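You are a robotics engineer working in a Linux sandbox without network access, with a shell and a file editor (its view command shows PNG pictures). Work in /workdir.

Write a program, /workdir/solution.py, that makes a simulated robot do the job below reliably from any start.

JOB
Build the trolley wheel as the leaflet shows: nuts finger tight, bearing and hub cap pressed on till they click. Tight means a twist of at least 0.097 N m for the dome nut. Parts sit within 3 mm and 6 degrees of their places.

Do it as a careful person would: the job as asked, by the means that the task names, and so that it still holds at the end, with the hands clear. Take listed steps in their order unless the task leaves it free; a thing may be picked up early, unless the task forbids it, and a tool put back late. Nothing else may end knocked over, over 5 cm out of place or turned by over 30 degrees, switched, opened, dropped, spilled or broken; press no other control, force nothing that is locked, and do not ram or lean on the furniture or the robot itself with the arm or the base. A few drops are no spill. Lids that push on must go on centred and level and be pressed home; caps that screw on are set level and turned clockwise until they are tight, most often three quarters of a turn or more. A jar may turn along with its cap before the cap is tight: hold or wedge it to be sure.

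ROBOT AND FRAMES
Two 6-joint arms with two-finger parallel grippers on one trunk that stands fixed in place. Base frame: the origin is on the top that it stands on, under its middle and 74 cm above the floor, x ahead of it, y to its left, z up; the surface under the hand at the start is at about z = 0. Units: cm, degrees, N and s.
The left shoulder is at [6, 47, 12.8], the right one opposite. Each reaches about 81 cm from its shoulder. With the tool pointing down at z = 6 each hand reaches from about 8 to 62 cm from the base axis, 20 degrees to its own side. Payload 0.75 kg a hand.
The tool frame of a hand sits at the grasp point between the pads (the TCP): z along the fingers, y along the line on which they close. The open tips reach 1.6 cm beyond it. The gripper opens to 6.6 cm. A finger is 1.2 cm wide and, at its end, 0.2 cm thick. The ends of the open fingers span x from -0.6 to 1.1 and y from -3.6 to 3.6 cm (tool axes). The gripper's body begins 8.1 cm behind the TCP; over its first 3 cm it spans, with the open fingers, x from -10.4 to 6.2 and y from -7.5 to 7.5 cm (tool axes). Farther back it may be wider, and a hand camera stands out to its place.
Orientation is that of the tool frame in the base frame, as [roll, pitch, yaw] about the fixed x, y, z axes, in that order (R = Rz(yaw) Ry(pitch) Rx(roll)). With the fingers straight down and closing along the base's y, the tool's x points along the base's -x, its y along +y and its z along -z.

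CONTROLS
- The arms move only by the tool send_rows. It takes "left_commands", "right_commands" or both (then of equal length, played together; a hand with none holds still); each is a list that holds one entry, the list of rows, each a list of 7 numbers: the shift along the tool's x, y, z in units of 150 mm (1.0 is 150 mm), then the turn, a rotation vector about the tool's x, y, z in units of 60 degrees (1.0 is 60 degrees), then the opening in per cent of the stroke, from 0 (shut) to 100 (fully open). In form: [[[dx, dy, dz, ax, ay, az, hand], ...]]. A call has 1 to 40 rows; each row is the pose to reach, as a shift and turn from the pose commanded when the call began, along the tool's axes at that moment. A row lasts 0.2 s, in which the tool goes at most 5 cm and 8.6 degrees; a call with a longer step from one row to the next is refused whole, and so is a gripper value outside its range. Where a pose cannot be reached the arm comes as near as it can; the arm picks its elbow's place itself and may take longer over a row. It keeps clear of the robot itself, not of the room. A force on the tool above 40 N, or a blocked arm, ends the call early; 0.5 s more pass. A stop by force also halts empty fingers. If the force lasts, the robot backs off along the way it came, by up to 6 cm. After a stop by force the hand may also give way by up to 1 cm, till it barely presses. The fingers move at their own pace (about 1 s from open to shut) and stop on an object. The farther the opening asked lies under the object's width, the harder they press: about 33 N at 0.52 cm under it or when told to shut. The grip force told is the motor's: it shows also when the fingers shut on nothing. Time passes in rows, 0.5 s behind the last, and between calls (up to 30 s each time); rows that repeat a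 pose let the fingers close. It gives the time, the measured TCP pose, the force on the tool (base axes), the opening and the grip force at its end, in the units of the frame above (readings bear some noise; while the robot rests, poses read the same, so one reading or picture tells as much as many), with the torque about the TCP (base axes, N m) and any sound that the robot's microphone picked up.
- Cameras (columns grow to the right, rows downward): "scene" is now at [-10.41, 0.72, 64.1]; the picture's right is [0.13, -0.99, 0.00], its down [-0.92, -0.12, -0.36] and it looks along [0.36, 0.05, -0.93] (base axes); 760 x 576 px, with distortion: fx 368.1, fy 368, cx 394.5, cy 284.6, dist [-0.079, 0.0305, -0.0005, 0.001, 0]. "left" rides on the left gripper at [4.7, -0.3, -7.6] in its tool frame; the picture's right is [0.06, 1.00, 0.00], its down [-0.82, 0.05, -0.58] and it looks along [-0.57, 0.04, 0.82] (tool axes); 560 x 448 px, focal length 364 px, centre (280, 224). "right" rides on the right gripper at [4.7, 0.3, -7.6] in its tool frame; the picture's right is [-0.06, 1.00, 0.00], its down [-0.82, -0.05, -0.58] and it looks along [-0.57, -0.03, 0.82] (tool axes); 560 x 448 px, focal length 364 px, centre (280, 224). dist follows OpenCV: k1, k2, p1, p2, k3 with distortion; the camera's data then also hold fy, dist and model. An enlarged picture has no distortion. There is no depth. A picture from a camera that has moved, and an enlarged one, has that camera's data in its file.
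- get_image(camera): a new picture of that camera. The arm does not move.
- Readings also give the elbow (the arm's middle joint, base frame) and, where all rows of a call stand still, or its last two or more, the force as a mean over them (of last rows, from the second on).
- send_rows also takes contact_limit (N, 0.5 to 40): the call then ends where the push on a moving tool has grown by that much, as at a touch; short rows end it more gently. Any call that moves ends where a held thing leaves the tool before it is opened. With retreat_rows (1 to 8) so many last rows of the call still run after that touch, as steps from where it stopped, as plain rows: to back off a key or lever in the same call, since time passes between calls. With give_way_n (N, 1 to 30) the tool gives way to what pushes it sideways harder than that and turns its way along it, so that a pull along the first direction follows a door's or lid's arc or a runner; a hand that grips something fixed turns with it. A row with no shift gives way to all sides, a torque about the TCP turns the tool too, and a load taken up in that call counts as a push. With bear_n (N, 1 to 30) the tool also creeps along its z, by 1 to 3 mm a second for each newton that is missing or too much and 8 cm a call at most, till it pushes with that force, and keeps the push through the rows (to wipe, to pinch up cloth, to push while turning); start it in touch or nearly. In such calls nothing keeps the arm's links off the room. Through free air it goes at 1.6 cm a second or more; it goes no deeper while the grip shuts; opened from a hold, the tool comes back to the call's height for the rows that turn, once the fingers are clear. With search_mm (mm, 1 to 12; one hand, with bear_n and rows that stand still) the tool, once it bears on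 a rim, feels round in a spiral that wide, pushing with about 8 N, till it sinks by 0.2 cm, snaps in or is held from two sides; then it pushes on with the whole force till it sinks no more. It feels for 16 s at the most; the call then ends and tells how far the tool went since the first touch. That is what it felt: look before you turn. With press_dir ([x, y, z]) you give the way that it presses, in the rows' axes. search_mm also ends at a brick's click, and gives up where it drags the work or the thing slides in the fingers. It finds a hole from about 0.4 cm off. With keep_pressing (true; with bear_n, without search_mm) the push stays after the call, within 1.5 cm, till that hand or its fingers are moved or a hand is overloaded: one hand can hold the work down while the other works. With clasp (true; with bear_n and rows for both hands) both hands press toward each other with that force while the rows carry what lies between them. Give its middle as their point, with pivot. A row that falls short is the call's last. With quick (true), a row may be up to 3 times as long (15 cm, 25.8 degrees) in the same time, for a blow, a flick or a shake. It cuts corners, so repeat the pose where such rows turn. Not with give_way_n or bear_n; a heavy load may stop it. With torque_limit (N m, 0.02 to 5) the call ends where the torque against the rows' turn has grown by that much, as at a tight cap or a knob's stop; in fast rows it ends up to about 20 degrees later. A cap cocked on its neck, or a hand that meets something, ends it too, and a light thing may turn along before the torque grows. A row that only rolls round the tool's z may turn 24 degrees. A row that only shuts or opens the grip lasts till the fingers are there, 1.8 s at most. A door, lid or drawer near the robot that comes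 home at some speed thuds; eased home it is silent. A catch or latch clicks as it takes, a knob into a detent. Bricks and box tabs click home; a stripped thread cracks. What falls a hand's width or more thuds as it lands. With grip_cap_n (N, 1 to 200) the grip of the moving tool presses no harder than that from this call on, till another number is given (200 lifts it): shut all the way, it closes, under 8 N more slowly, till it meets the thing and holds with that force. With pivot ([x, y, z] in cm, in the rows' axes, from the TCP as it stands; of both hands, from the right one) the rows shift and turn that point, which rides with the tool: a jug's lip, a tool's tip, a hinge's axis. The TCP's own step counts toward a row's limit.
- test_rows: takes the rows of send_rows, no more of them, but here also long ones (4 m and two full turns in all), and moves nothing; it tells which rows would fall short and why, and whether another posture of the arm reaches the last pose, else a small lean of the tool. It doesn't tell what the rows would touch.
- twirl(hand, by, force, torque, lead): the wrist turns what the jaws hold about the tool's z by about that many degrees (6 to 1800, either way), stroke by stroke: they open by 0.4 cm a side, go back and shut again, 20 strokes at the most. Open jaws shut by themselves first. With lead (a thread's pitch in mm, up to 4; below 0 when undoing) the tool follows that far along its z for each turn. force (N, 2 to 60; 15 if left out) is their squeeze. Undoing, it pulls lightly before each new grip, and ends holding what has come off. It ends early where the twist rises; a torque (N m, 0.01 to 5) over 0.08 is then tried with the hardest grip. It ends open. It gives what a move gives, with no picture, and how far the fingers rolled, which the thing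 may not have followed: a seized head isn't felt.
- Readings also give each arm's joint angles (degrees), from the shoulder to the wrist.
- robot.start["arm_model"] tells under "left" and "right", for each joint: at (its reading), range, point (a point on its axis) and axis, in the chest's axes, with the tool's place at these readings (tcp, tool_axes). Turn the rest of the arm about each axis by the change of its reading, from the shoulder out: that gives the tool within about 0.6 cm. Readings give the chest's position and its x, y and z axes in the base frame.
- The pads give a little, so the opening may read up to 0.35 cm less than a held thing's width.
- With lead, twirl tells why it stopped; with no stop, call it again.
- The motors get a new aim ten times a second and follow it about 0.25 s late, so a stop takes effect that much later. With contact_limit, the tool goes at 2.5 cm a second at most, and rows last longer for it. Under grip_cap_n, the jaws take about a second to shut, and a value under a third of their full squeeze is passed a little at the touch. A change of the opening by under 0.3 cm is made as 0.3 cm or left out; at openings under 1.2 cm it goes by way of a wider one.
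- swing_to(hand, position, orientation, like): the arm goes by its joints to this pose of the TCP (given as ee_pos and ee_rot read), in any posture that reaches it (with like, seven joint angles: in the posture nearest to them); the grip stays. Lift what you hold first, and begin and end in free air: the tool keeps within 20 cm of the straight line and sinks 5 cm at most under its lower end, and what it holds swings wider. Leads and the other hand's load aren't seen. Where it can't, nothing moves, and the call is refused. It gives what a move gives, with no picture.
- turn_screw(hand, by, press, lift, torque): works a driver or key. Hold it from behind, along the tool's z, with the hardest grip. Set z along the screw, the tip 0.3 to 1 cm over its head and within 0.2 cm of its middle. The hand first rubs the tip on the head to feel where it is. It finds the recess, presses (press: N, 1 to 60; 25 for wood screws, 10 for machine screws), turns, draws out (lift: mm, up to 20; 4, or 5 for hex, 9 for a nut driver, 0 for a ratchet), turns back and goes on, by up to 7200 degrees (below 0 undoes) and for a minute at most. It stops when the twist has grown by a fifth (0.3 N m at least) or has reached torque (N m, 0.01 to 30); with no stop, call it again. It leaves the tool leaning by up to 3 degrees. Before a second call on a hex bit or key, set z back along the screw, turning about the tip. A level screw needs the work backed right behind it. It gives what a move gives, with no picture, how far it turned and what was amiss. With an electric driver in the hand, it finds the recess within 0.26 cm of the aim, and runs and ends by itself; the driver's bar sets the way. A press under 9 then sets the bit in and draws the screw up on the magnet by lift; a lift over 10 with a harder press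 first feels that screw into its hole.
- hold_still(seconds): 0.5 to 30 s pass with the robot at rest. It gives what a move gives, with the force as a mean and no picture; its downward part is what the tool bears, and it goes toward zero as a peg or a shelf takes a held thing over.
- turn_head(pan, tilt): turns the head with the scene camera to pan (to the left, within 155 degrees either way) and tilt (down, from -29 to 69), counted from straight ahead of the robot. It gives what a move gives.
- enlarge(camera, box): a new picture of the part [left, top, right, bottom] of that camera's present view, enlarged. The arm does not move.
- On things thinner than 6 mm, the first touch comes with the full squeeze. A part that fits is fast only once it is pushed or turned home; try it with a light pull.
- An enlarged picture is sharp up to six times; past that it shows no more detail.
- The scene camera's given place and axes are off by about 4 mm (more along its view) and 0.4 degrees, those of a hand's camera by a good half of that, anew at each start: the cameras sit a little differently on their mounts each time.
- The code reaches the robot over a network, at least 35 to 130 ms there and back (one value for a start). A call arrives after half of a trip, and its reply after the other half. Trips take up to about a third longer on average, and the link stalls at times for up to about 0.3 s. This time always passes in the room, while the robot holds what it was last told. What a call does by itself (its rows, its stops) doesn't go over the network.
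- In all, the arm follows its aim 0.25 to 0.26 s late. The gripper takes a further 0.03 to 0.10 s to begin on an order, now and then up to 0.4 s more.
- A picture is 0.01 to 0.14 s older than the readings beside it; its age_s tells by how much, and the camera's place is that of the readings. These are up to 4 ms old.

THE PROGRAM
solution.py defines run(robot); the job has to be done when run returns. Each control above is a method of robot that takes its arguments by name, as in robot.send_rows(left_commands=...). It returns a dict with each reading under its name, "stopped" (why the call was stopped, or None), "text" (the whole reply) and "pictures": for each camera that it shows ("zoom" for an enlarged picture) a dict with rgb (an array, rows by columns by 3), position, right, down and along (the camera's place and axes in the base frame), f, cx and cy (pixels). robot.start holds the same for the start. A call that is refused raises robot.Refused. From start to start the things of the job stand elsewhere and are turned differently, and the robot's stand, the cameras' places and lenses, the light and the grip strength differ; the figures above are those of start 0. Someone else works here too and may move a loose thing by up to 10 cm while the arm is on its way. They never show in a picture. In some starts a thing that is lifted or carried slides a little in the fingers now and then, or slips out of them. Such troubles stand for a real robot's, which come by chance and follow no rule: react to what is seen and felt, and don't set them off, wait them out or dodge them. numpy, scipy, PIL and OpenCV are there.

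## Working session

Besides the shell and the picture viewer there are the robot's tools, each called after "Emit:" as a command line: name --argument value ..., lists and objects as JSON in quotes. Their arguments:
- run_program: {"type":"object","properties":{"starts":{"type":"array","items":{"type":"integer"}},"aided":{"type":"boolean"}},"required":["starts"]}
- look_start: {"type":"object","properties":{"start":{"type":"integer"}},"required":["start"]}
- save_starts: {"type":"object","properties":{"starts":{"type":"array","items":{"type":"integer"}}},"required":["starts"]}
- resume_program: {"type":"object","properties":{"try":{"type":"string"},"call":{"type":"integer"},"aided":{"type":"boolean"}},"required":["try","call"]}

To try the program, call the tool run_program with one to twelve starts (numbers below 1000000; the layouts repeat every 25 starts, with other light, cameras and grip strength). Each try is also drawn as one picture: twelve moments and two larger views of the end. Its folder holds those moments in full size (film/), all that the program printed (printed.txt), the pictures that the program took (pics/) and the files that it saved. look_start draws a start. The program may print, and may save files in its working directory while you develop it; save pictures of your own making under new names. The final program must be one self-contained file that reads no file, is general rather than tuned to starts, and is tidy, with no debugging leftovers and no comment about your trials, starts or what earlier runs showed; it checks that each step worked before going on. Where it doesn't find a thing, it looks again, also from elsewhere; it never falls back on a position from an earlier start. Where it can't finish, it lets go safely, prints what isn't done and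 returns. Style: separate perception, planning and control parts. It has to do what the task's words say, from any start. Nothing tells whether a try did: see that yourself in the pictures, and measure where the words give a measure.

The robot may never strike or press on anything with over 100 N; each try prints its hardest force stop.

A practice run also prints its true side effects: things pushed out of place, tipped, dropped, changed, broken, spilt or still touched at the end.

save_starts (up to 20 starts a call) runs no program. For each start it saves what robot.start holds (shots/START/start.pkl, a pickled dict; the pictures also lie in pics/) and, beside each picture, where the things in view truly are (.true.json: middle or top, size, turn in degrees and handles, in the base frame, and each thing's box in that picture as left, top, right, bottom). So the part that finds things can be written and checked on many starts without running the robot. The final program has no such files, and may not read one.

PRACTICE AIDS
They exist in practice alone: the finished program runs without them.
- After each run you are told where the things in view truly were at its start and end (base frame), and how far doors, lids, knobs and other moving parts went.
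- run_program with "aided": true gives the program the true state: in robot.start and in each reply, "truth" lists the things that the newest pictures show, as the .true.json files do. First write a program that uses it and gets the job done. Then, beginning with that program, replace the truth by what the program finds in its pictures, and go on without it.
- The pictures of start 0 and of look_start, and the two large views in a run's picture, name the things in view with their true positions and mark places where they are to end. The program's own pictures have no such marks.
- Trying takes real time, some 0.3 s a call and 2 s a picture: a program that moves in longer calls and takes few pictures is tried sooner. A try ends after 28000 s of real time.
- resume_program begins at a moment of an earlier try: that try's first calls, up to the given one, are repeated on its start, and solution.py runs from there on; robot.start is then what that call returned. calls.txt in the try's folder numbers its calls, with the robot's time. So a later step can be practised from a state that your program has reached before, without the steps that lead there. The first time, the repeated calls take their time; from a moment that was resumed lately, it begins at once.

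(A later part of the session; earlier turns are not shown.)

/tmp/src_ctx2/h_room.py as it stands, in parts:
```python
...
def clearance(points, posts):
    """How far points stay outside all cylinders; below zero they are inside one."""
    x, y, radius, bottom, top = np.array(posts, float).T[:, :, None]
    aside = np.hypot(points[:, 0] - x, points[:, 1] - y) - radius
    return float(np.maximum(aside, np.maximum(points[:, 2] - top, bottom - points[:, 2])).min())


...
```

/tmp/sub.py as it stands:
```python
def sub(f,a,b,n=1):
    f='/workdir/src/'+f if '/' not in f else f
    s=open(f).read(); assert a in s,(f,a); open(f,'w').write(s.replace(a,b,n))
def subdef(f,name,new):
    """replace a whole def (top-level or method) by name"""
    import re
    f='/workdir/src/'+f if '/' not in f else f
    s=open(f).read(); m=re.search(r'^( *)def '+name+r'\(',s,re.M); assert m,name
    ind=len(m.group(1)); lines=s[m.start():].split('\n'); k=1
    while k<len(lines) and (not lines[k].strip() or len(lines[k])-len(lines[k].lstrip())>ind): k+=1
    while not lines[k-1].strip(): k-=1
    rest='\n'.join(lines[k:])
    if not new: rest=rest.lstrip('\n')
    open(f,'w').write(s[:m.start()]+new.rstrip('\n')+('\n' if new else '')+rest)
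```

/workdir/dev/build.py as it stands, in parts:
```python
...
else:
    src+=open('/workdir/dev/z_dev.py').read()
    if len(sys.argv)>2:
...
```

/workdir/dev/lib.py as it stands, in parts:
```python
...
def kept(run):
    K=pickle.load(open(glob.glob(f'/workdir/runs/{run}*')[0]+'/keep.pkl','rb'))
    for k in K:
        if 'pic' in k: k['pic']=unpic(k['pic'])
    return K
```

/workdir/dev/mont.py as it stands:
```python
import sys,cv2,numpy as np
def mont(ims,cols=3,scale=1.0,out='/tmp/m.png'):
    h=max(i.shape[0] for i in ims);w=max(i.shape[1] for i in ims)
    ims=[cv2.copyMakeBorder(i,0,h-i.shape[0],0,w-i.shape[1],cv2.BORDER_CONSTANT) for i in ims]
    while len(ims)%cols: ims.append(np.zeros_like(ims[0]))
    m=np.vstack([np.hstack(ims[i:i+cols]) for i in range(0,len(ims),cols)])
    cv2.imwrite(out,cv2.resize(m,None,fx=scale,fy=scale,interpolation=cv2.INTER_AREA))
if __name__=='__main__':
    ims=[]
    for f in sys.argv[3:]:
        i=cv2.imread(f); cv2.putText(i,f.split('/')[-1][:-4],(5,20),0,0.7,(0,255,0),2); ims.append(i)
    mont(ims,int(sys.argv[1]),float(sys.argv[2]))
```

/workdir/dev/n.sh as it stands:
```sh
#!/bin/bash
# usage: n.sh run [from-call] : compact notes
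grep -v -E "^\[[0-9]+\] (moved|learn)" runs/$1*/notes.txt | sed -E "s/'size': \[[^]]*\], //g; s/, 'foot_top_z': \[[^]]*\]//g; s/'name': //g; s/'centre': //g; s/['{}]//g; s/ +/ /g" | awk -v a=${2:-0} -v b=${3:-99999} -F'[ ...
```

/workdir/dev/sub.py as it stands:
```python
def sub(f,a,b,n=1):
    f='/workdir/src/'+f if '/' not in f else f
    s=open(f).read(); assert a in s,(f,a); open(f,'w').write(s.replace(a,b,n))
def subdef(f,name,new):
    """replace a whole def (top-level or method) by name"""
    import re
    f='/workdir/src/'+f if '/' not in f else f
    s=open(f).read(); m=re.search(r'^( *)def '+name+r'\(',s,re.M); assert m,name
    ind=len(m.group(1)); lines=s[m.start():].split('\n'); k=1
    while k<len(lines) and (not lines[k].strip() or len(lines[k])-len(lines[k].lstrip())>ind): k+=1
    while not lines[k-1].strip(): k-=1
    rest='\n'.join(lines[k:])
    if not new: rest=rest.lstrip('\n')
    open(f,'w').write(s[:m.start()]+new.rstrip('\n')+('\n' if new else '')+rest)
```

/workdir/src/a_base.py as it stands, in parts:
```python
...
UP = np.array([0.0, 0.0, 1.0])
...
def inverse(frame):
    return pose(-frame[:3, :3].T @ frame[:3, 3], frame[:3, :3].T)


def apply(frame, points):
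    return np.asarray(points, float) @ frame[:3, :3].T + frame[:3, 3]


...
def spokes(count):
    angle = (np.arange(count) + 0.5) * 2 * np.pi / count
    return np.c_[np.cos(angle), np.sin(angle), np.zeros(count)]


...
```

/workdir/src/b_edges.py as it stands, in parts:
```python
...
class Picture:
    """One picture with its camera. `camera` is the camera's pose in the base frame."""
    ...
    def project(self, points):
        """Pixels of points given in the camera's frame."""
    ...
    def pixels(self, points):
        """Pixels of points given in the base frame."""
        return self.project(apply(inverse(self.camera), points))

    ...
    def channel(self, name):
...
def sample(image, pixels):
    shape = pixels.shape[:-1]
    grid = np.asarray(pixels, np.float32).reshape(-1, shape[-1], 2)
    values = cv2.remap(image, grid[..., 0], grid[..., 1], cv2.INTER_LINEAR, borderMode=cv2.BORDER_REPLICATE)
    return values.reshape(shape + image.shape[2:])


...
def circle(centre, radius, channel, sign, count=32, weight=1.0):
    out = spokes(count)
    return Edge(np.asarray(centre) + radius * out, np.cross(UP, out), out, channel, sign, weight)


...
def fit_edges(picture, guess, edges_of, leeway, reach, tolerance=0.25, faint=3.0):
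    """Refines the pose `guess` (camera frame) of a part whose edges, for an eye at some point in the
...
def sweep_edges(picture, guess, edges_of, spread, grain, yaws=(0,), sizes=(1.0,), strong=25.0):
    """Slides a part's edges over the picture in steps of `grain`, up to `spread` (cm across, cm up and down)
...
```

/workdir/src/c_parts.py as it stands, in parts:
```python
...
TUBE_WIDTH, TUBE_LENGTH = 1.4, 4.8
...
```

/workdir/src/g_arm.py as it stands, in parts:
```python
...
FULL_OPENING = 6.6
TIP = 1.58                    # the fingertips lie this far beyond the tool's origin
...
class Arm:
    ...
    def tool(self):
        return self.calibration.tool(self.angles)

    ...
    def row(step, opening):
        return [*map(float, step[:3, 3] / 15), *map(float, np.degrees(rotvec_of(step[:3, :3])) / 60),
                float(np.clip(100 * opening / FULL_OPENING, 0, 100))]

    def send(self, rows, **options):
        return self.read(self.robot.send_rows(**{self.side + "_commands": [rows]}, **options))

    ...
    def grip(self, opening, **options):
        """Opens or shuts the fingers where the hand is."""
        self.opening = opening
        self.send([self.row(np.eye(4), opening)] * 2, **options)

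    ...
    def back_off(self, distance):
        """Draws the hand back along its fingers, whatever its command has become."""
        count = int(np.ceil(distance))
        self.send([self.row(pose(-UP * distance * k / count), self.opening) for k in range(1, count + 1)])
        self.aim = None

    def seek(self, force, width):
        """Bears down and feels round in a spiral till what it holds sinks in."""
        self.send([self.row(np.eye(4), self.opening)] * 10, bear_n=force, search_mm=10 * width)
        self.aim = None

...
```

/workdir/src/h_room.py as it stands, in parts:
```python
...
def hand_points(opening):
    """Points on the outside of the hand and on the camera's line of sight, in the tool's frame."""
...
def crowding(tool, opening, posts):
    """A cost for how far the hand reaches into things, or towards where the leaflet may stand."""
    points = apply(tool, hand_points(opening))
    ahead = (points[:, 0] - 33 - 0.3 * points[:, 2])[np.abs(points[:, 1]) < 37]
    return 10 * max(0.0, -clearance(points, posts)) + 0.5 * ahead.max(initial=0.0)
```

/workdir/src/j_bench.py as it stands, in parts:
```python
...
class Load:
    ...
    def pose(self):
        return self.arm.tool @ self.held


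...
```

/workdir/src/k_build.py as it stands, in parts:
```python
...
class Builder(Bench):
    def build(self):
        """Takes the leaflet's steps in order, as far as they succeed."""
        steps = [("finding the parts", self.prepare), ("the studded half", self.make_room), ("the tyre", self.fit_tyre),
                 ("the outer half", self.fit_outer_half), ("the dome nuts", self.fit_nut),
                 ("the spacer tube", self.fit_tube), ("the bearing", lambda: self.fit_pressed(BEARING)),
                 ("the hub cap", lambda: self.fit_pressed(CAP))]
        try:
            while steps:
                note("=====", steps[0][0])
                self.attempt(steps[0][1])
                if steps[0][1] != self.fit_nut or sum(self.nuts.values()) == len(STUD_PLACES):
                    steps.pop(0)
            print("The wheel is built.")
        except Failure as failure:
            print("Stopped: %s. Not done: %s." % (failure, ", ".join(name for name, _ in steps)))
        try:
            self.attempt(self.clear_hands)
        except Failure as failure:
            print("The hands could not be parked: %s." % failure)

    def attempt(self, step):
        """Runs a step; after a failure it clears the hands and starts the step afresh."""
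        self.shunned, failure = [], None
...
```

```bash
cd /workdir && cat > /tmp/c2.py <<'E'
import sys; sys.path.insert(0,'/workdir/dev')
from sub import *
sub('/workdir/src/h_room.py','''    """A cost for how far the hand reaches into things, or towards where the leaflet may stand."""
    points = apply(tool, hand_points(opening))
    ahead = (points[:, 0] - 33 - 0.3 * points[:, 2])[np.abs(points[:, 1]) < 37]
    return 10 * max(0.0, -clearance(points, posts)) + 0.5 * ahead.max(initial=0.0)''','''    """A cost for how far the hand reaches into things, or towards the table's long edges, where the leaflet stands."""
    points = apply(tool, hand_points(opening))
    beyond = (np.abs(points[:, 0] - 13) - 20 - 0.3 * points[:, 2])[np.abs(points[:, 1]) < 37]
    return 10 * max(0.0, -clearance(points, posts)) + 0.5 * beyond.max(initial=0.0)''')
F='/workdir/src/k_build.py'
sub(F,'''            print("The hands could not be parked: %s." % failure)
''','''            print("The hands could not be parked: %s." % failure)
            if self.load:
                self.load.arm.let_go()
''')
sub('/workdir/src/g_arm.py','''    def seek(self, force, width):''','''    def let_go(self):
        """Lowers the hand till it touches, opens it and draws it back."""
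        down = self.tool[:3, :3].T @ -UP * max(self.tool[2, 3] - TIP, 0.0)
        self.send([self.row(pose(down * k / 30), self.opening) for k in range(1, 31)], contact_limit=8)
        self.grip(FULL_OPENING)
        self.back_off(6)

    def seek(self, force, width):''')
E
python3 /tmp/c2.py; python3 dev/build.py dev
```

```text
(no output)
```

Emit:
run_program --starts '[100,101,102,103,104,105,106,107,108,109,110,111]' --aided true

```text
start 100: the program ran to its end; ended at 1091 s after 734 calls; force stops 0; side effects: none; picture: runs/031_start100/film.png
truly, at the start (base frame, cm): studded rim half middle [14.0, -4.4, 3.0], turned -72.0 degrees; trolley tyre middle [15.8, 26.0, 2.5], turned -75.0 degrees; outer rim half middle [26.3, -23.2, 2.0], turned -21.0 degrees; spacer tube middle [20.7, -36.3, 3.4], turned -108.0 degrees; dome nut middle [5.2, -18.9, 0.9], turned -51.0 degrees; dome nut middle [3.8, -15.4, 0.9], turned -106.0 degrees; dome nut middle [3.8, -25.2, 0.9], turned -83.0 degrees; dome nut middle [12.8, -28.2, 0.9], turned -91.0 degrees; wheel bearing middle [9.8, -22.6, 0.4], turned -104.0 degrees; hub cap middle [9.8, -33.7, 0.7], turned -110.0 degrees; peg block middle [20.7, -36.3, 1.2], turned -108.0 degrees
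truly, at the end (base frame, cm): studded rim half middle [16.3, -5.7, 3.0], turned -72.0 degrees; trolley tyre middle [16.3, -5.6, 2.6], turned -54.0 degrees; outer rim half middle [16.3, -5.6, 4.6], turned 18.0 degrees; spacer tube middle [16.3, -5.6, 3.3], turned -81.0 degrees; dome nut middle [12.6, -6.9, 6.1], turned 115.0 degrees; dome nut middle [15.1, -1.9, 6.1], turned 37.0 degrees; dome nut middle [17.5, -9.4, 6.1], turned -58.0 degrees; dome nut middle [20.0, -4.5, 6.1], turned 20.0 degrees; wheel bearing middle [16.3, -5.6, 6.2], turned -123.0 degrees; hub cap middle [16.3, -5.6, 6.2], turned -122.0 degrees; peg block middle [20.7, -36.3, 1.2], turned -108.0 degrees
The wheel is built.

start 101: the program ran to its end; ended at 1245 s after 825 calls; force stops 0; side effects: none; picture: runs/031_start101/film.png
truly, at the start (base frame, cm): studded rim half middle [14.8, 3.1, 3.0], turned 141.0 degrees; trolley tyre middle [8.6, -23.6, 2.5], turned 92.0 degrees; outer rim half middle [3.9, 21.3, 2.0], turned 127.0 degrees; spacer tube middle [17.8, 37.0, 3.4], turned 102.0 degrees; dome nut middle [27.5, 14.3, 0.9], turned 126.0 degrees; dome nut middle [24.8, 20.5, 0.9], turned 67.0 degrees; dome nut middle [20.8, 24.5, 0.9], turned 123.0 degrees; dome nut middle [31.7, 24.9, 0.9], turned 113.0 degrees; wheel bearing middle [16.9, 14.7, 0.4], turned 89.0 degrees; hub cap middle [23.9, 29.2, 0.7], turned 86.0 degrees; peg block middle [17.8, 37.0, 1.2], turned 102.0 degrees
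truly, at the end (base frame, cm): studded rim half middle [17.4, 1.1, 3.0], turned 133.0 degrees; trolley tyre middle [17.4, 1.1, 2.6], turned 113.0 degrees; outer rim half middle [17.4, 1.0, 4.6], turned 133.0 degrees; spacer tube middle [17.4, 1.1, 3.3], turned 50.0 degrees; dome nut middle [20.3, 3.7, 6.1], turned -113.0 degrees; dome nut middle [14.6, -1.6, 6.1], turned 163.0 degrees; dome nut middle [14.8, 3.9, 6.1], turned 101.0 degrees; dome nut middle [20.1, -1.8, 6.1], turned -94.0 degrees; wheel bearing middle [17.4, 1.0, 6.2], turned 68.0 degrees; hub cap middle [17.4, 1.0, 6.2], turned 37.0 degrees; peg block middle [17.9, 36.9, 1.2], turned 102.0 degrees
The wheel is built.

start 102: the program ran to its end; ended at 1234 s after 842 calls; force stops 0; side effects: none; picture: runs/031_start102/film.png
truly, at the start (base frame, cm): studded rim half middle [19.0, -0.1, 3.0], turned -24.0 degrees; trolley tyre middle [22.9, 27.3, 2.5], turned -119.0 degrees; outer rim half middle [25.8, -22.7, 2.0], turned -44.0 degrees; spacer tube middle [34.9, -36.5, 3.4], turned -58.0 degrees; dome nut middle [6.6, -20.7, 0.9], turned -61.0 degrees; dome nut middle [0.1, -19.3, 0.9], turned -58.0 degrees; dome nut middle [7.4, -15.0, 0.9], turned -110.0 degrees; dome nut middle [2.5, -32.2, 0.9], turned -90.0 degrees; wheel bearing middle [2.4, -9.7, 0.4], turned -87.0 degrees; hub cap middle [13.1, -28.6, 0.7], turned -87.0 degrees; peg block middle [34.9, -36.5, 1.2], turned -58.0 degrees
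truly, at the end (base frame, cm): studded rim half middle [19.2, -0.5, 3.0], turned -28.0 degrees; trolley tyre middle [19.3, -0.6, 2.6], turned 175.0 degrees; outer rim half middle [19.3, -0.5, 4.6], turned -28.0 degrees; spacer tube middle [19.2, -0.5, 3.3], turned 53.0 degrees; dome nut middle [15.8, 1.4, 6.1], turned 167.0 degrees; dome nut middle [21.1, 3.0, 6.1], turned 32.0 degrees; dome nut middle [17.4, -3.9, 6.1], turned 120.0 degrees; dome nut middle [22.7, -2.3, 6.1], turned -75.0 degrees; wheel bearing middle [19.3, -0.5, 6.2], turned 45.0 degrees; hub cap middle [19.3, -0.5, 6.2], turned -47.0 degrees; peg block middle [34.9, -36.5, 1.2], turned -58.0 degrees
The wheel is built.

start 103: the program ran to its end; ended at 1021 s after 703 calls; force stops 0; side effects: none; picture: runs/031_start103/film.png
truly, at the start (base frame, cm): studded rim half middle [22.0, -2.0, 3.0], turned -26.0 degrees; trolley tyre middle [23.3, 24.4, 2.5], turned -89.0 degrees; outer rim half middle [24.9, -20.1, 2.0], turned -52.0 degrees; spacer tube middle [26.5, -37.5, 3.4], turned -84.0 degrees; dome nut middle [4.2, -8.8, 0.9], turned -51.0 degrees; dome nut middle [5.3, -16.0, 0.9], turned -96.0 degrees; dome nut middle [7.1, -25.9, 0.9], turned -90.0 degrees; dome nut middle [11.8, -35.3, 0.9], turned -53.0 degrees; wheel bearing middle [9.4, -8.7, 0.4], turned -58.0 degrees; hub cap middle [12.8, -26.5, 0.7], turned -106.0 degrees; leaflet middle [49.7, 10.4, 13.3], turned -97.0 degrees; peg block middle [26.5, -37.5, 1.2], turned -84.0 degrees
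truly, at the end (base frame, cm): studded rim half middle [22.2, -2.4, 3.0], turned -28.0 degrees; trolley tyre middle [22.2, -2.3, 2.6], turned -150.0 degrees; outer rim half middle [22.2, -2.4, 4.6], turned -27.0 degrees; spacer tube middle [22.2, -2.4, 3.3], turned 3.0 degrees; dome nut middle [20.4, -5.8, 6.1], turned 96.0 degrees; dome nut middle [24.0, 1.1, 6.1], turned 19.0 degrees; dome nut middle [18.7, -0.6, 6.1], turned 117.0 degrees; dome nut middle [25.6, -4.2, 6.1], turned 0.0 degrees; wheel bearing middle [22.2, -2.4, 6.2], turned 4.0 degrees; hub cap middle [22.2, -2.4, 6.2], turned -73.0 degrees; peg block middle [26.5, -37.5, 1.2], turned -84.0 degrees; leaflet middle [49.7, 10.4, 13.3], turned -97.0 degrees
The wheel is built.

start 104: the program ran to its end; ended at 1236 s after 854 calls; force stops 0; side effects: none; picture: runs/031_start104/film.png
truly, at the start (base frame, cm): studded rim half middle [18.1, 5.9, 3.0], turned 162.0 degrees; trolley tyre middle [21.6, -22.6, 2.5], turned 126.0 degrees; outer rim half middle [7.2, 25.2, 2.0], turned 169.0 degrees; spacer tube middle [19.7, 42.3, 3.4], turned 109.0 degrees; dome nut middle [34.2, 18.9, 0.9], turned 113.0 degrees; dome nut middle [28.6, 30.8, 0.9], turned 91.0 degrees; dome nut middle [30.2, 19.1, 0.9], turned 103.0 degrees; dome nut middle [34.7, 25.4, 0.9], turned 109.0 degrees; wheel bearing middle [17.5, 27.1, 0.4], turned 81.0 degrees; hub cap middle [29.3, 36.5, 0.7], turned 95.0 degrees; peg block middle [19.7, 42.3, 1.2], turned 109.0 degrees
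truly, at the end (base frame, cm): studded rim half middle [17.9, 6.6, 3.0], turned 162.0 degrees; trolley tyre middle [17.8, 6.6, 2.6], turned 150.0 degrees; outer rim half middle [17.9, 6.5, 4.6], turned 161.0 degrees; spacer tube middle [17.8, 6.5, 3.3], turned 78.0 degrees; dome nut middle [19.1, 10.3, 6.1], turned -15.0 degrees; dome nut middle [14.2, 7.8, 6.1], turned -134.0 degrees; dome nut middle [16.6, 2.9, 6.1], turned -151.0 degrees; dome nut middle [21.6, 5.4, 6.1], turned -60.0 degrees; wheel bearing middle [17.9, 6.5, 6.2], turned 78.0 degrees; hub cap middle [17.9, 6.5, 6.2], turned -4.0 degrees; peg block middle [19.8, 42.3, 1.2], turned 109.0 degrees
The wheel is built.

start 105: the program ran to its end; ended at 1122 s after 762 calls; force stops 0; side effects: none; picture: runs/031_start105/film.png
truly, at the start (base frame, cm): studded rim half middle [13.8, -10.4, 3.0], turned -37.0 degrees; trolley tyre middle [22.4, 18.7, 2.5], turned -68.0 degrees; outer rim half middle [25.3, -32.4, 2.0], turned -64.0 degrees; spacer tube middle [28.2, -45.2, 3.4], turned -105.0 degrees; dome nut middle [1.8, -14.5, 0.9], turned -84.0 degrees; dome nut middle [12.1, -31.4, 0.9], turned -108.0 degrees; dome nut middle [9.1, -22.7, 0.9], turned -100.0 degrees; dome nut middle [8.2, -28.1, 0.9], turned -74.0 degrees; wheel bearing middle [13.2, -26.5, 0.4], turned -108.0 degrees; hub cap middle [2.3, -25.6, 0.7], turned -96.0 degrees; peg block middle [28.2, -45.2, 1.2], turned -105.0 degrees; leaflet middle [50.5, -12.4, 13.3], turned -86.0 degrees
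truly, at the end (base frame, cm): studded rim half middle [14.6, -11.6, 3.0], turned -37.0 degrees; trolley tyre middle [14.6, -11.6, 2.6], turned -16.0 degrees; outer rim half middle [14.6, -11.6, 4.6], turned -37.0 degrees; spacer tube middle [14.6, -11.6, 3.3], turned -14.0 degrees; dome nut middle [12.3, -14.7, 6.1], turned -172.0 degrees; dome nut middle [17.7, -14.0, 6.1], turned -67.0 degrees; dome nut middle [17.0, -8.5, 6.1], turned 9.0 degrees; dome nut middle [11.5, -9.3, 6.1], turned 39.0 degrees; wheel bearing middle [14.6, -11.6, 6.2], turned -150.0 degrees; hub cap middle [14.6, -11.6, 6.2], turned -100.0 degrees; peg block middle [28.2, -45.2, 1.2], turned -105.0 degrees; leaflet middle [50.5, -12.4, 13.3], turned -86.0 degrees
The wheel is built.

start 106: the program ran to its end; ended at 1315 s after 974 calls; force stops 0; side effects: none; picture: runs/031_start106/film.png
truly, at the start (base frame, cm): studded rim half middle [14.9, 1.1, 3.0], turned -30.0 degrees; trolley tyre middle [12.1, 26.6, 2.5], turned -112.0 degrees; outer rim half middle [22.8, -22.8, 2.0], turned -70.0 degrees; spacer tube middle [29.7, -35.7, 3.4], turned -68.0 degrees; dome nut middle [2.2, -11.9, 0.9], turned -110.0 degrees; dome nut middle [-0.2, -8.6, 0.9], turned -106.0 degrees; dome nut middle [1.8, -20.5, 0.9], turned -69.0 degrees; dome nut middle [11.3, -22.1, 0.9], turned -105.0 degrees; wheel bearing middle [10.8, -13.2, 0.4], turned -60.0 degrees; hub cap middle [2.9, -26.1, 0.7], turned -85.0 degrees; peg block middle [29.7, -35.7, 1.2], turned -68.0 degrees; leaflet middle [44.9, 10.9, 13.3], turned -84.0 degrees
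truly, at the end (base frame, cm): studded rim half middle [15.8, 0.7, 3.0], turned -31.0 degrees; trolley tyre middle [15.9, 0.6, 2.6], turned -133.0 degrees; outer rim half middle [15.9, 0.6, 4.6], turned -31.0 degrees; spacer tube middle [15.8, 0.6, 3.3], turned 69.0 degrees; dome nut middle [17.8, 4.0, 6.1], turned 30.0 degrees; dome nut middle [13.8, -2.7, 6.1], turned 49.0 degrees; dome nut middle [12.5, 2.7, 6.1], turned 50.0 degrees; dome nut middle [19.2, -1.4, 6.1], turned -61.0 degrees; wheel bearing middle [15.9, 0.6, 6.2], turned -38.0 degrees; hub cap middle [15.9, 0.6, 6.2], turned -83.0 degrees; peg block middle [29.7, -35.7, 1.2], turned -68.0 degrees; leaflet middle [44.9, 10.9, 13.3], turned -84.0 degrees
The wheel is built.

start 107: the program ran to its end; ended at 1618 s after 1399 calls; force stops 0; side effects: none; picture: runs/031_start107/film.png
truly, at the start (base frame, cm): studded rim half middle [18.9, 0.5, 3.0], turned -46.0 degrees; trolley tyre middle [17.3, 24.8, 2.5], turned -79.0 degrees; outer rim half middle [25.4, -20.1, 2.0], turned -40.0 degrees; spacer tube middle [28.2, -35.0, 3.4], turned -98.0 degrees; dome nut middle [7.5, -22.0, 0.9], turned -66.0 degrees; dome nut middle [10.8, -11.7, 0.9], turned -82.0 degrees; dome nut middle [14.4, -24.3, 0.9], turned -90.0 degrees; dome nut middle [0.0, -23.6, 0.9], turned -66.0 degrees; wheel bearing middle [12.1, -17.1, 0.4], turned -72.0 degrees; hub cap middle [4.6, -28.7, 0.7], turned -104.0 degrees; leaflet middle [43.5, 11.7, 13.3], turned -82.0 degrees; peg block middle [28.2, -35.0, 1.2], turned -98.0 degrees
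truly, at the end (base frame, cm): trolley tyre middle [19.0, 0.5, 2.6], turned -131.0 degrees; outer rim half middle [19.1, 0.5, 4.6], turned -48.0 degrees; dome nut middle [16.5, 3.4, 6.1], turned 47.0 degrees; wheel bearing middle [12.1, -17.1, 0.4], turned -72.0 degrees; hub cap middle [4.6, -28.7, 0.7], turned -104.0 degrees; peg block middle [28.2, -35.0, 1.2], turned -98.0 degrees; leaflet middle [43.5, 11.7, 13.3], turned -82.0 degrees
Stopped: no spacer tube was found. Not done: the spacer tube, the bearing, the hub cap.

start 108: the program ran to its end; ended at 1041 s after 740 calls; force stops 0; side effects: none; picture: runs/031_start108/film.png
truly, at the start (base frame, cm): studded rim half middle [15.4, -2.2, 3.0], turned -34.0 degrees; trolley tyre middle [19.4, 21.8, 2.5], turned -91.0 degrees; outer rim half middle [23.6, -20.8, 2.0], turned -75.0 degrees; spacer tube middle [20.5, -35.7, 3.4], turned -103.0 degrees; dome nut middle [7.0, -18.8, 0.9], turned -106.0 degrees; dome nut middle [2.1, -13.6, 0.9], turned -115.0 degrees; dome nut middle [11.1, -20.4, 0.9], turned -81.0 degrees; dome nut middle [2.5, -30.6, 0.9], turned -128.0 degrees; wheel bearing middle [0.9, -9.4, 0.4], turned -80.0 degrees; hub cap middle [7.7, -32.4, 0.7], turned -74.0 degrees; peg block middle [20.5, -35.7, 1.2], turned -103.0 degrees; leaflet middle [47.3, -8.1, 13.3], turned -76.0 degrees
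truly, at the end (base frame, cm): studded rim half middle [15.0, -2.7, 3.0], turned -39.0 degrees; trolley tyre middle [15.0, -2.6, 2.6], turned -135.0 degrees; outer rim half middle [15.0, -2.7, 4.6], turned -39.0 degrees; spacer tube middle [15.1, -2.7, 3.3], turned -45.0 degrees; dome nut middle [12.0, -0.2, 6.1], turned 38.0 degrees; dome nut middle [17.5, 0.4, 6.1], turned 6.0 degrees; dome nut middle [12.6, -5.7, 6.1], turned 37.0 degrees; dome nut middle [18.1, -5.1, 6.1], turned -133.0 degrees; wheel bearing middle [15.0, -2.7, 6.2], turned -80.0 degrees; hub cap middle [15.0, -2.7, 6.2], turned -60.0 degrees; peg block middle [20.5, -35.8, 1.2], turned -103.0 degrees; leaflet middle [47.3, -8.1, 13.3], turned -76.0 degrees
The wheel is built.

start 109: the program ran to its end; ended at 1012 s after 689 calls; force stops 0; side effects: none; picture: runs/031_start109/film.png
truly, at the start (base frame, cm): studded rim half middle [18.7, -4.0, 3.0], turned -30.0 degrees; trolley tyre middle [15.0, 26.6, 2.5], turned -64.0 degrees; outer rim half middle [28.3, -22.3, 2.0], turned -32.0 degrees; spacer tube middle [30.5, -34.7, 3.4], turned -90.0 degrees; dome nut middle [9.9, -22.5, 0.9], turned -93.0 degrees; dome nut middle [7.0, -25.7, 0.9], turned -90.0 degrees; dome nut middle [2.2, -26.8, 0.9], turned -70.0 degrees; dome nut middle [3.3, -16.8, 0.9], turned -57.0 degrees; wheel bearing middle [7.9, -15.5, 0.4], turned -75.0 degrees; hub cap middle [12.0, -30.9, 0.7], turned -108.0 degrees; peg block middle [30.5, -34.7, 1.2], turned -90.0 degrees; leaflet middle [47.8, 13.9, 13.3], turned -94.0 degrees
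truly, at the end (base frame, cm): studded rim half middle [18.3, -4.6, 3.0], turned -32.0 degrees; trolley tyre middle [18.3, -4.7, 2.6], turned -93.0 degrees; outer rim half middle [18.3, -4.6, 4.6], turned -32.0 degrees; spacer tube middle [18.3, -4.5, 3.3], turned 50.0 degrees; dome nut middle [15.0, -2.5, 6.1], turned 103.0 degrees; dome nut middle [16.2, -7.9, 6.1], turned 45.0 degrees; dome nut middle [21.6, -6.7, 6.1], turned -57.0 degrees; dome nut middle [20.4, -1.3, 6.1], turned 18.0 degrees; wheel bearing middle [18.3, -4.6, 6.2], turned -60.0 degrees; hub cap middle [18.3, -4.6, 6.2], turned -74.0 degrees; peg block middle [30.5, -34.8, 1.2], turned -90.0 degrees; leaflet middle [47.8, 13.9, 13.3], turned -94.0 degrees
The wheel is built.

start 110: the program ran to its end; ended at 1135 s after 803 calls; force stops 0; side effects: none; picture: runs/031_start110/film.png
truly, at the start (base frame, cm): studded rim half middle [17.5, -3.8, 3.0], turned -35.0 degrees; trolley tyre middle [13.3, 22.3, 2.5], turned -73.0 degrees; outer rim half middle [23.1, -22.6, 2.0], turned -33.0 degrees; spacer tube middle [31.3, -36.8, 3.4], turned -96.0 degrees; dome nut middle [10.8, -18.3, 0.9], turned -106.0 degrees; dome nut middle [0.7, -15.2, 0.9], turned -94.0 degrees; dome nut middle [2.5, -19.2, 0.9], turned -100.0 degrees; dome nut middle [7.4, -25.2, 0.9], turned -106.0 degrees; wheel bearing middle [3.4, -7.3, 0.4], turned -106.0 degrees; hub cap middle [10.8, -32.6, 0.7], turned -84.0 degrees; peg block middle [31.3, -36.8, 1.2], turned -96.0 degrees; leaflet middle [44.6, 10.8, 13.3], turned -72.0 degrees
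truly, at the end (base frame, cm): studded rim half middle [16.0, -5.5, 3.0], turned -40.0 degrees; trolley tyre middle [16.0, -5.5, 2.6], turned -101.0 degrees; outer rim half middle [15.9, -5.5, 4.6], turned -40.0 degrees; spacer tube middle [15.9, -5.5, 3.3], turned -64.0 degrees; dome nut middle [13.0, -3.0, 6.1], turned 39.0 degrees; dome nut middle [13.4, -8.5, 6.1], turned -129.0 degrees; dome nut middle [18.5, -2.6, 6.1], turned 10.0 degrees; dome nut middle [18.9, -8.1, 6.1], turned -66.0 degrees; wheel bearing middle [15.9, -5.5, 6.2], turned -103.0 degrees; hub cap middle [15.9, -5.5, 6.2], turned -60.0 degrees; peg block middle [31.3, -36.8, 1.2], turned -96.0 degrees; leaflet middle [44.6, 10.8, 13.3], turned -72.0 degrees
The wheel is built.

start 111: the program ran to its end; ended at 1004 s after 685 calls; force stops 0; side effects: none; picture: runs/031_start111/film.png
truly, at the start (base frame, cm): studded rim half middle [15.5, 1.5, 3.0], turned 117.0 degrees; trolley tyre middle [5.0, -22.8, 2.5], turned 74.0 degrees; outer rim half middle [5.4, 21.5, 2.0], turned 130.0 degrees; spacer tube middle [-5.0, 34.6, 3.4], turned 89.0 degrees; dome nut middle [23.9, 16.3, 0.9], turned 96.0 degrees; dome nut middle [27.1, 21.1, 0.9], turned 86.0 degrees; dome nut middle [32.4, 26.2, 0.9], turned 85.0 degrees; dome nut middle [28.4, 30.7, 0.9], turned 92.0 degrees; wheel bearing middle [19.0, 18.4, 0.4], turned 81.0 degrees; hub cap middle [20.2, 30.1, 0.7], turned 73.0 degrees
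truly, at the end (base frame, cm): studded rim half middle [17.1, 1.9, 3.0], turned 113.0 degrees; trolley tyre middle [17.1, 1.9, 2.6], turned 67.0 degrees; outer rim half middle [17.1, 1.9, 4.6], turned 113.0 degrees; spacer tube middle [17.0, 1.9, 3.3], turned 8.0 degrees; dome nut middle [18.6, -1.7, 6.1], turned -110.0 degrees; dome nut middle [15.5, 5.5, 6.1], turned 141.0 degrees; dome nut middle [13.5, 0.4, 6.1], turned -140.0 degrees; dome nut middle [20.7, 3.5, 6.1], turned -112.0 degrees; wheel bearing middle [17.1, 1.9, 6.2], turned 35.0 degrees; hub cap middle [17.1, 1.9, 6.2], turned 12.0 degrees; peg block middle [-5.0, 34.7, 1.2], turned 89.0 degrees
The wheel is built.
```

```bash
cd /workdir; for d in runs/031_start*; do echo "== $d"; grep -E "FAILURE|TEXT.*(stopped|thud|crack)|REFUSED" $d/notes.txt | sed -E 's/; the commanded pose.*//' | cut -c1-170 | head -12; done; W=200 dev/n.sh 031_start107 | grep -A60 "===== the spacer" | head -90
```

```text
== runs/031_start100
[249] FAILURE the dome nut is no longer where it was
== runs/031_start101
[194] TEXT send_rows {'bear_n': 6, 'search_mm': 3.0} ['the left tool went since the first touch: [0.26, -0.18, -1.12]', 'stopped in row 10 (left hand): it sank and bears 
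[426] FAILURE the dome nut is no longer where it was
== runs/031_start102
[426] FAILURE the dome nut has slid in the fingers
== runs/031_start103
[131] FAILURE the dome nut is no longer where it was
== runs/031_start104
[163] FAILURE the tyre is no longer where it was
[262] TEXT send_rows {'bear_n': 6, 'search_mm': 3.0} ['the left tool went since the first touch: [0.09, 0.19, -1.03]', 'stopped in row 9 (left hand): it sank and bears ag
== runs/031_start105
[131] TEXT send_rows {'bear_n': 6, 'search_mm': 3.0} ['the right tool went since the first touch: [-0.1, 0.1, -1.14]', 'stopped in row 10 (right hand): it sank and bears 
[619] FAILURE the bearing lay cocked on the hub
== runs/031_start106
== runs/031_start107
[125] TEXT send_rows {'bear_n': 6, 'search_mm': 3.0} ['the right tool went since the first touch: [0.08, 0.08, -0.99]', 'stopped in row 10 (right hand): it sank and bears
[685] FAILURE the spacer tube is not on the hub
[827] FAILURE no spacer tube was found
[966] FAILURE no spacer tube was found
[1107] FAILURE no spacer tube was found
[1247] FAILURE no spacer tube was found
[1394] FAILURE no spacer tube was found
== runs/031_start108
== runs/031_start109
== runs/031_start110
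[117] FAILURE the outer half does not go down over the studs
[466] FAILURE the dome nut has slid in the fingers
== runs/031_start111
[635] ===== the spacer tube
[636] chose 0.01 [ 25.88 -36.65 15.09] 0.72 0.0
[638] locate spacer tube 0.73 81 [ 28.62 -35.65 1.07] -0.0 0.02
[639] chose 0.38 [ 28.85 -35.42 6.18] 19.77 0.0
[641] locate spacer tube 0.64 70 [ 28.69 -35.55 0.77] -0.0 0.13
[645] grabbed spacer tube [0.27 0. 5.14] 1.28
[647] chose 0.15 [19.98 0.53 11.3 ] 13.46 0.0
[649] locate held spacer tube 0.48 33 [ 0.06 0.02 -0.02 0.04 0.58 -0. ]
[650] locate wheel 0.99 142 [20.1 0.14 -0.02] -47.94 0.19
[658] refine 0.89 119 [-0. -0.03 -0.03 -0.06 -0. 0.1 ]
[659] locate held spacer tube 0.64 44 [ 0.06 0.02 -0.01 0.08 0.36 -0. ]
[659] hover miss [-0.18 0.08 0.07] [ 0.06 -0. 0.14] (true, array([ 0.2, -0.1, 8.5]), 0)
[666] refine 0.88 118 [-0.01 0.03 0.01 -0.04 0.01 0.02]
[667] locate held spacer tube 0.71 49 [ 0.05 0.02 -0.01 0.05 0.39 -0. ]
[667] hover miss [-0.08 0.01 0.11] [ 0.09 -0.2 -0. ] (true, array([0.1, 0. , 8.5]), 1)
[668] tube down [-0.05 -0.02 0.09 -0. 0. 0. ] (true, array([-0.1, 0. , 7.7]), 1)
[669] tube down [ 0.01 0.1 -0.08 -0. 0. 0. ] (true, array([0. , 0.1, 5.6]), 1)
[673] chose 0.0 [19.26 -3.52 14.07] 0.35 0.0
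[675] locate wheel 0.9 215 [20.01 0.19 0.01] -47.87 0.12
[676] height spacer tube 0.25 16 -0.18 0.05 0.0
[677] chose 0.71 [22.83 -2.35 14.11] 64.11 0.0
[679] locate wheel 0.87 211 [20.12 0.15 -0.03] -47.87 0.08
[680] height spacer tube 0.14 9 -0.44 0.01 0.01
[681] chose 0.71 [16.48 -0.98 14.08] -63.82 0.0
[684] locate wheel 0.89 210 [19.97 0.31 0.04] -47.92 0.08
[685] height spacer tube 0.08 5 -0.2 0.1 0.0
[685] (true, array([0. , 0. , 3.3]), 0)
[685] FAILURE the spacer tube is not on the hub
[704] spotted hub cap 0.9 [ 4.02 -29.51 1.4 ]
[704] spotted bearing 0.71 [ 11.71 -17.68 0.8 ]
[705] chose 0.01 [14.21 25.85 22.6 ] -0.89 0.0
[722] spotted bearing 0.71 [ 11.81 -17.24 0.8 ]
[725] chose 0.01 [ 14.1 -25.94 22.5 ] 0.71 0.0
[742] spotted bearing 0.83 [ 12.82 -17.36 0.8 ]
[745] chose 0.01 [ 4.84 28.06 22.6 ] -1.06 0.0
[763] spotted hub cap 0.8 [ 4.42 -28.96 1.4 ]
[763] spotted bearing 0.69 [ 11.86 -17.52 0.8 ]
[767] chose 0.01 [ 4.78 -28.19 22.5 ] 0.85 0.0
[784] spotted hub cap 0.99 [ 5.29 -28.64 1.4 ]
[784] spotted bearing 0.76 [ 12.84 -17.04 0.8 ]
[788] chose 0.01 [26.2 24.8 22.6] -0.67 0.0
[798] chose 0.01 [ 26.07 -24.85 22.5 ] 0.54 0.0
[810] chose 0.02 [16.54 42.77 22.6 ] -1.77 0.0
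[819] chose 0.02 [ 16.4 -42.76 22.5 ] 1.43 0.0
[827] FAILURE no spacer tube was found
[845] spotted hub cap 0.9 [ 4.02 -29.51 1.4 ]
[845] spotted bearing 0.71 [ 11.71 -17.6 0.8 ]
[846] chose 0.01 [14.21 25.85 22.6 ] -0.89 0.0
[863] spotted bearing 0.7 [ 11.81 -17.24 0.8 ]
[866] chose 0.01 [ 14.1 -25.94 22.5 ] 0.71 0.0
[883] spotted bearing 0.83 [ 12.82 -17.36 0.8 ]
[886] chose 0.01 [ 4.84 28.06 22.6 ] -1.06 0.0
[904] spotted hub cap 0.77 [ 4.38 -28.82 1.4 ]
[904] spotted bearing 0.7 [ 11.8 -17.52 0.8 ]
[908] chose 0.01 [ 4.78 -28.19 22.5 ] 0.85 0.0
[925] spotted hub cap 0.99 [ 5.25 -28.64 1.4 ]
[925] spotted bearing 0.78 [ 12.76 -17.04 0.8 ]
[929] chose 0.01 [26.2 24.8 22.6] -0.67 0.0
[939] chose 0.01 [ 26.07 -24.85 22.5 ] 0.54 0.0
[951] chose 0.02 [16.54 42.77 22.6 ] -1.77 0.0
[959] chose 0.76 [ 21.93 -40.34 23.34] 0.93 15.0
```

View /workdir/runs/031_start107/film.png

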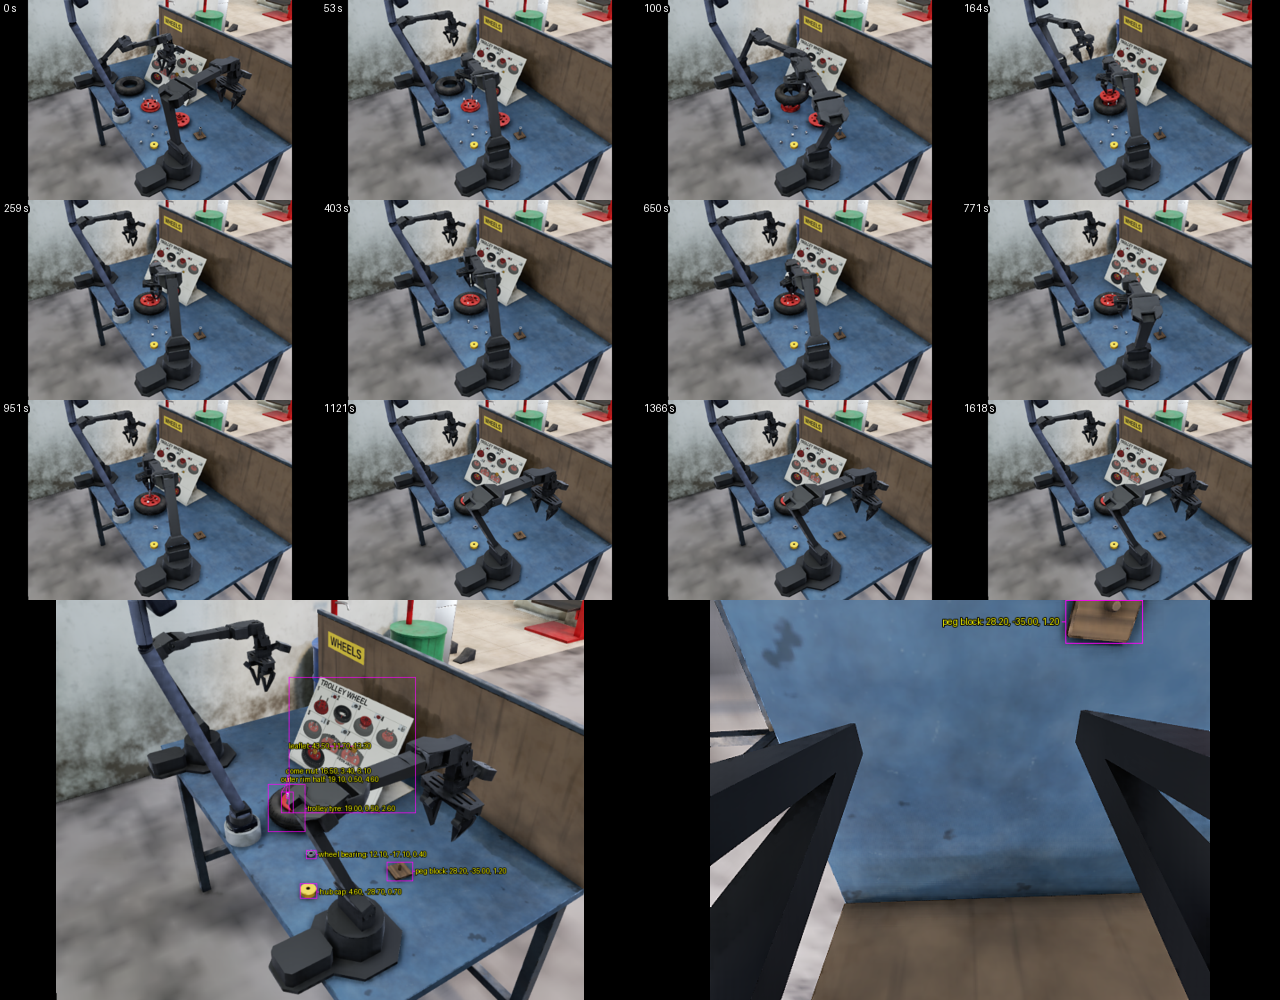

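```bash
cd /workdir && cat > /tmp/t1.py <<'E'
import sys; sys.path.insert(0,'/workdir/dev')
from lib import *
D=[]
for run in sorted(glob.glob('/workdir/runs/031_start*')+glob.glob('/workdir/runs/028_start*')):
    run=run.split('/')[-1]; K=kept(run)
    for k in K:
        if k.get('tag')=='seated spacer tube': D.append((run,k))
pickle.dump([(r,k['call'],vars(k['pic']),k['guess'],k['place']) for r,k in D],open('/tmp/tubes.pkl','wb'))
ims=[]
for run,k in D:
    p=k['pic']; c=p.pixels(apply(k['guess'],4.9*UP)).astype(int); 
    im=np.clip(p.rgb[...,::-1],0,255).astype('u1'); im=im[max(c[1]-105,0):c[1]+105,c[0]-105:c[0]+105].copy()
    cv2.putText(im,run[-3:]+' '+str(k['call']),(3,14),0,.45,(0,255,0)); ims.append(im)
print(len(ims)); mont(ims[:35],7)
E
python3 /tmp/t1.py; grep -h "height spacer" runs/031*/notes.txt runs/028*/notes.txt | awk '{printf "%s:%s/%s ", $1,$5,$7}'
```

```text
37
[585]:0.47/-0.1 [696]:0.48/-0.14 [707]:0.48/0.04 [591]:0.14/-0.24 [595]:0.12/-0.16 [600]:0.45/-0.02 [694]:0.14/-0.2 [698]:0.23/-0.54 [703]:0.55/0.04 [569]:0.36/-0.12 [573]:0.44/-0.04 [800]:0.09/-0.22 [804]:0.44/0.04 [676]:0.25/-0.18 [680]:0.14/-0.44 [685]:0.08/-0.2 [583]:0.16/-0.22 [587]:0.52/-0.1 [576]:0.48/0.04 [618]:0.48/-0.02 [567]:0.14/-0.42 [571]:0.41/-0.18 [645]:0.5/-0.06 [623]:0.44/-0.12 [609]:0.47/-0.04 [655]:0.5/-0.1 [554]:0.22/-0.22 [558]:0.56/-0.1 [552]:0.47/0.0 [760]:0.53/-0.02 [570]:0.52/-0.02 [555]:0.47/-0.02 [537]:0.23/-0.52 [541]:0.5/-0.1 [687]:0.16/-0.38 [691]:0.22/-0.5 [696]:0.5/0.06 
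```

View /tmp/m.png

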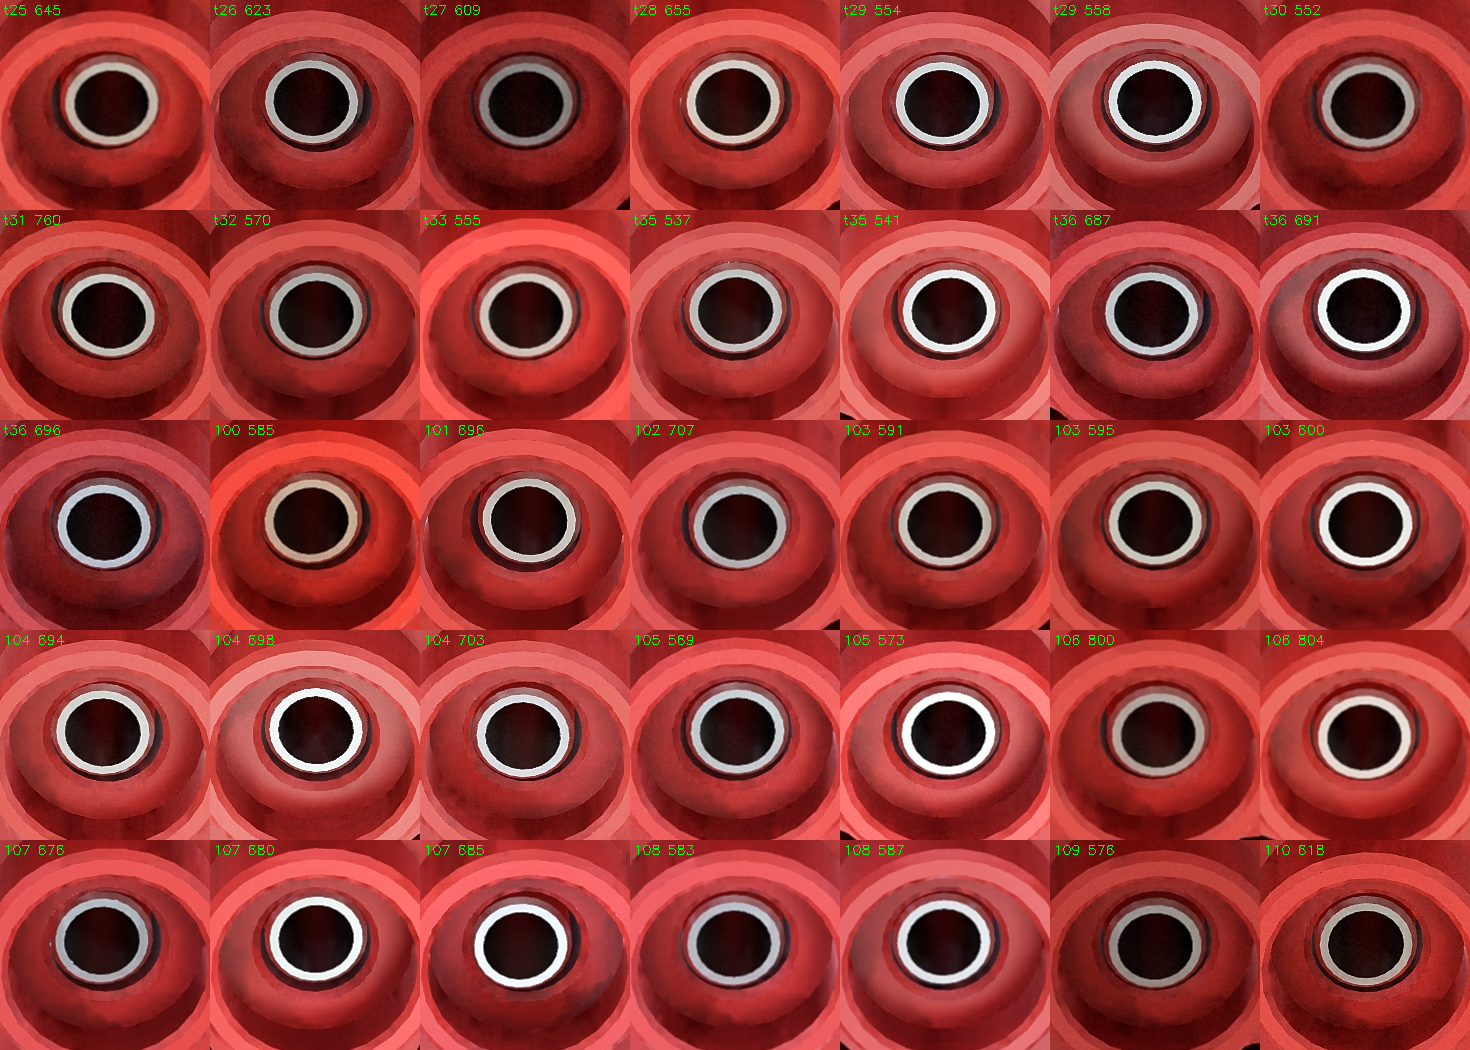

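```bash
cd /workdir && cat > /tmp/t2.py <<'E'
import sys; sys.path.insert(0,'/workdir/dev')
import lib
from lib import *
D=pickle.load(open('/tmp/tubes.pkl','rb'))
R=[]
for run,call,v,guess,place in D:
    p=Picture.__new__(Picture); vars(p).update(v); p._channels={}
    pl=inverse(p.camera)@guess
    e1=lambda eye:[circle(TUBE_LENGTH*UP,.52,'grey',1,32)]
    r=sweep_edges(p,pl,e1,(.4,.4),.04)[0]; f=fit_edges(p,r,e1,(.3,.3,.001,.01,.01,.01),.1,.6)
    # radial profile
    rs=np.arange(.35,.8,.005); pts=apply(f.place,rs[:,None,None]*spokes(48)+TUBE_LENGTH*UP)
    prof=sample(p.channel('grey'),p.project(pts)).mean(1); d=np.gradient(prof)
    R.append((rs[d.argmax()],rs[d.argmin()]))
print(np.array(R).T*100)
E
python3 /tmp/t2.py
```

```text
[[51.  51.5 51.  51.  51.  51.5 51.  51.  51.  51.  51.  51.  51.  51.  51.  51.  51.5 51.  51.  51.  50.5 51.5 51.  51.  51.  51.  51.  50.5 51.5 51.  51.  50.5 51.
  51.  51.5 51.  51. ]
 [63.5 63.  63.5 63.5 63.  63.5 63.5 63.  63.  63.5 63.  63.5 63.  63.5 63.5 63.5 63.  63.  63.5 63.5 63.5 63.  63.  63.  63.5 63.5 63.5 63.5 63.5 63.5 63.5 63.5 63.5
  63.  63.  63.5 64. ]]
```

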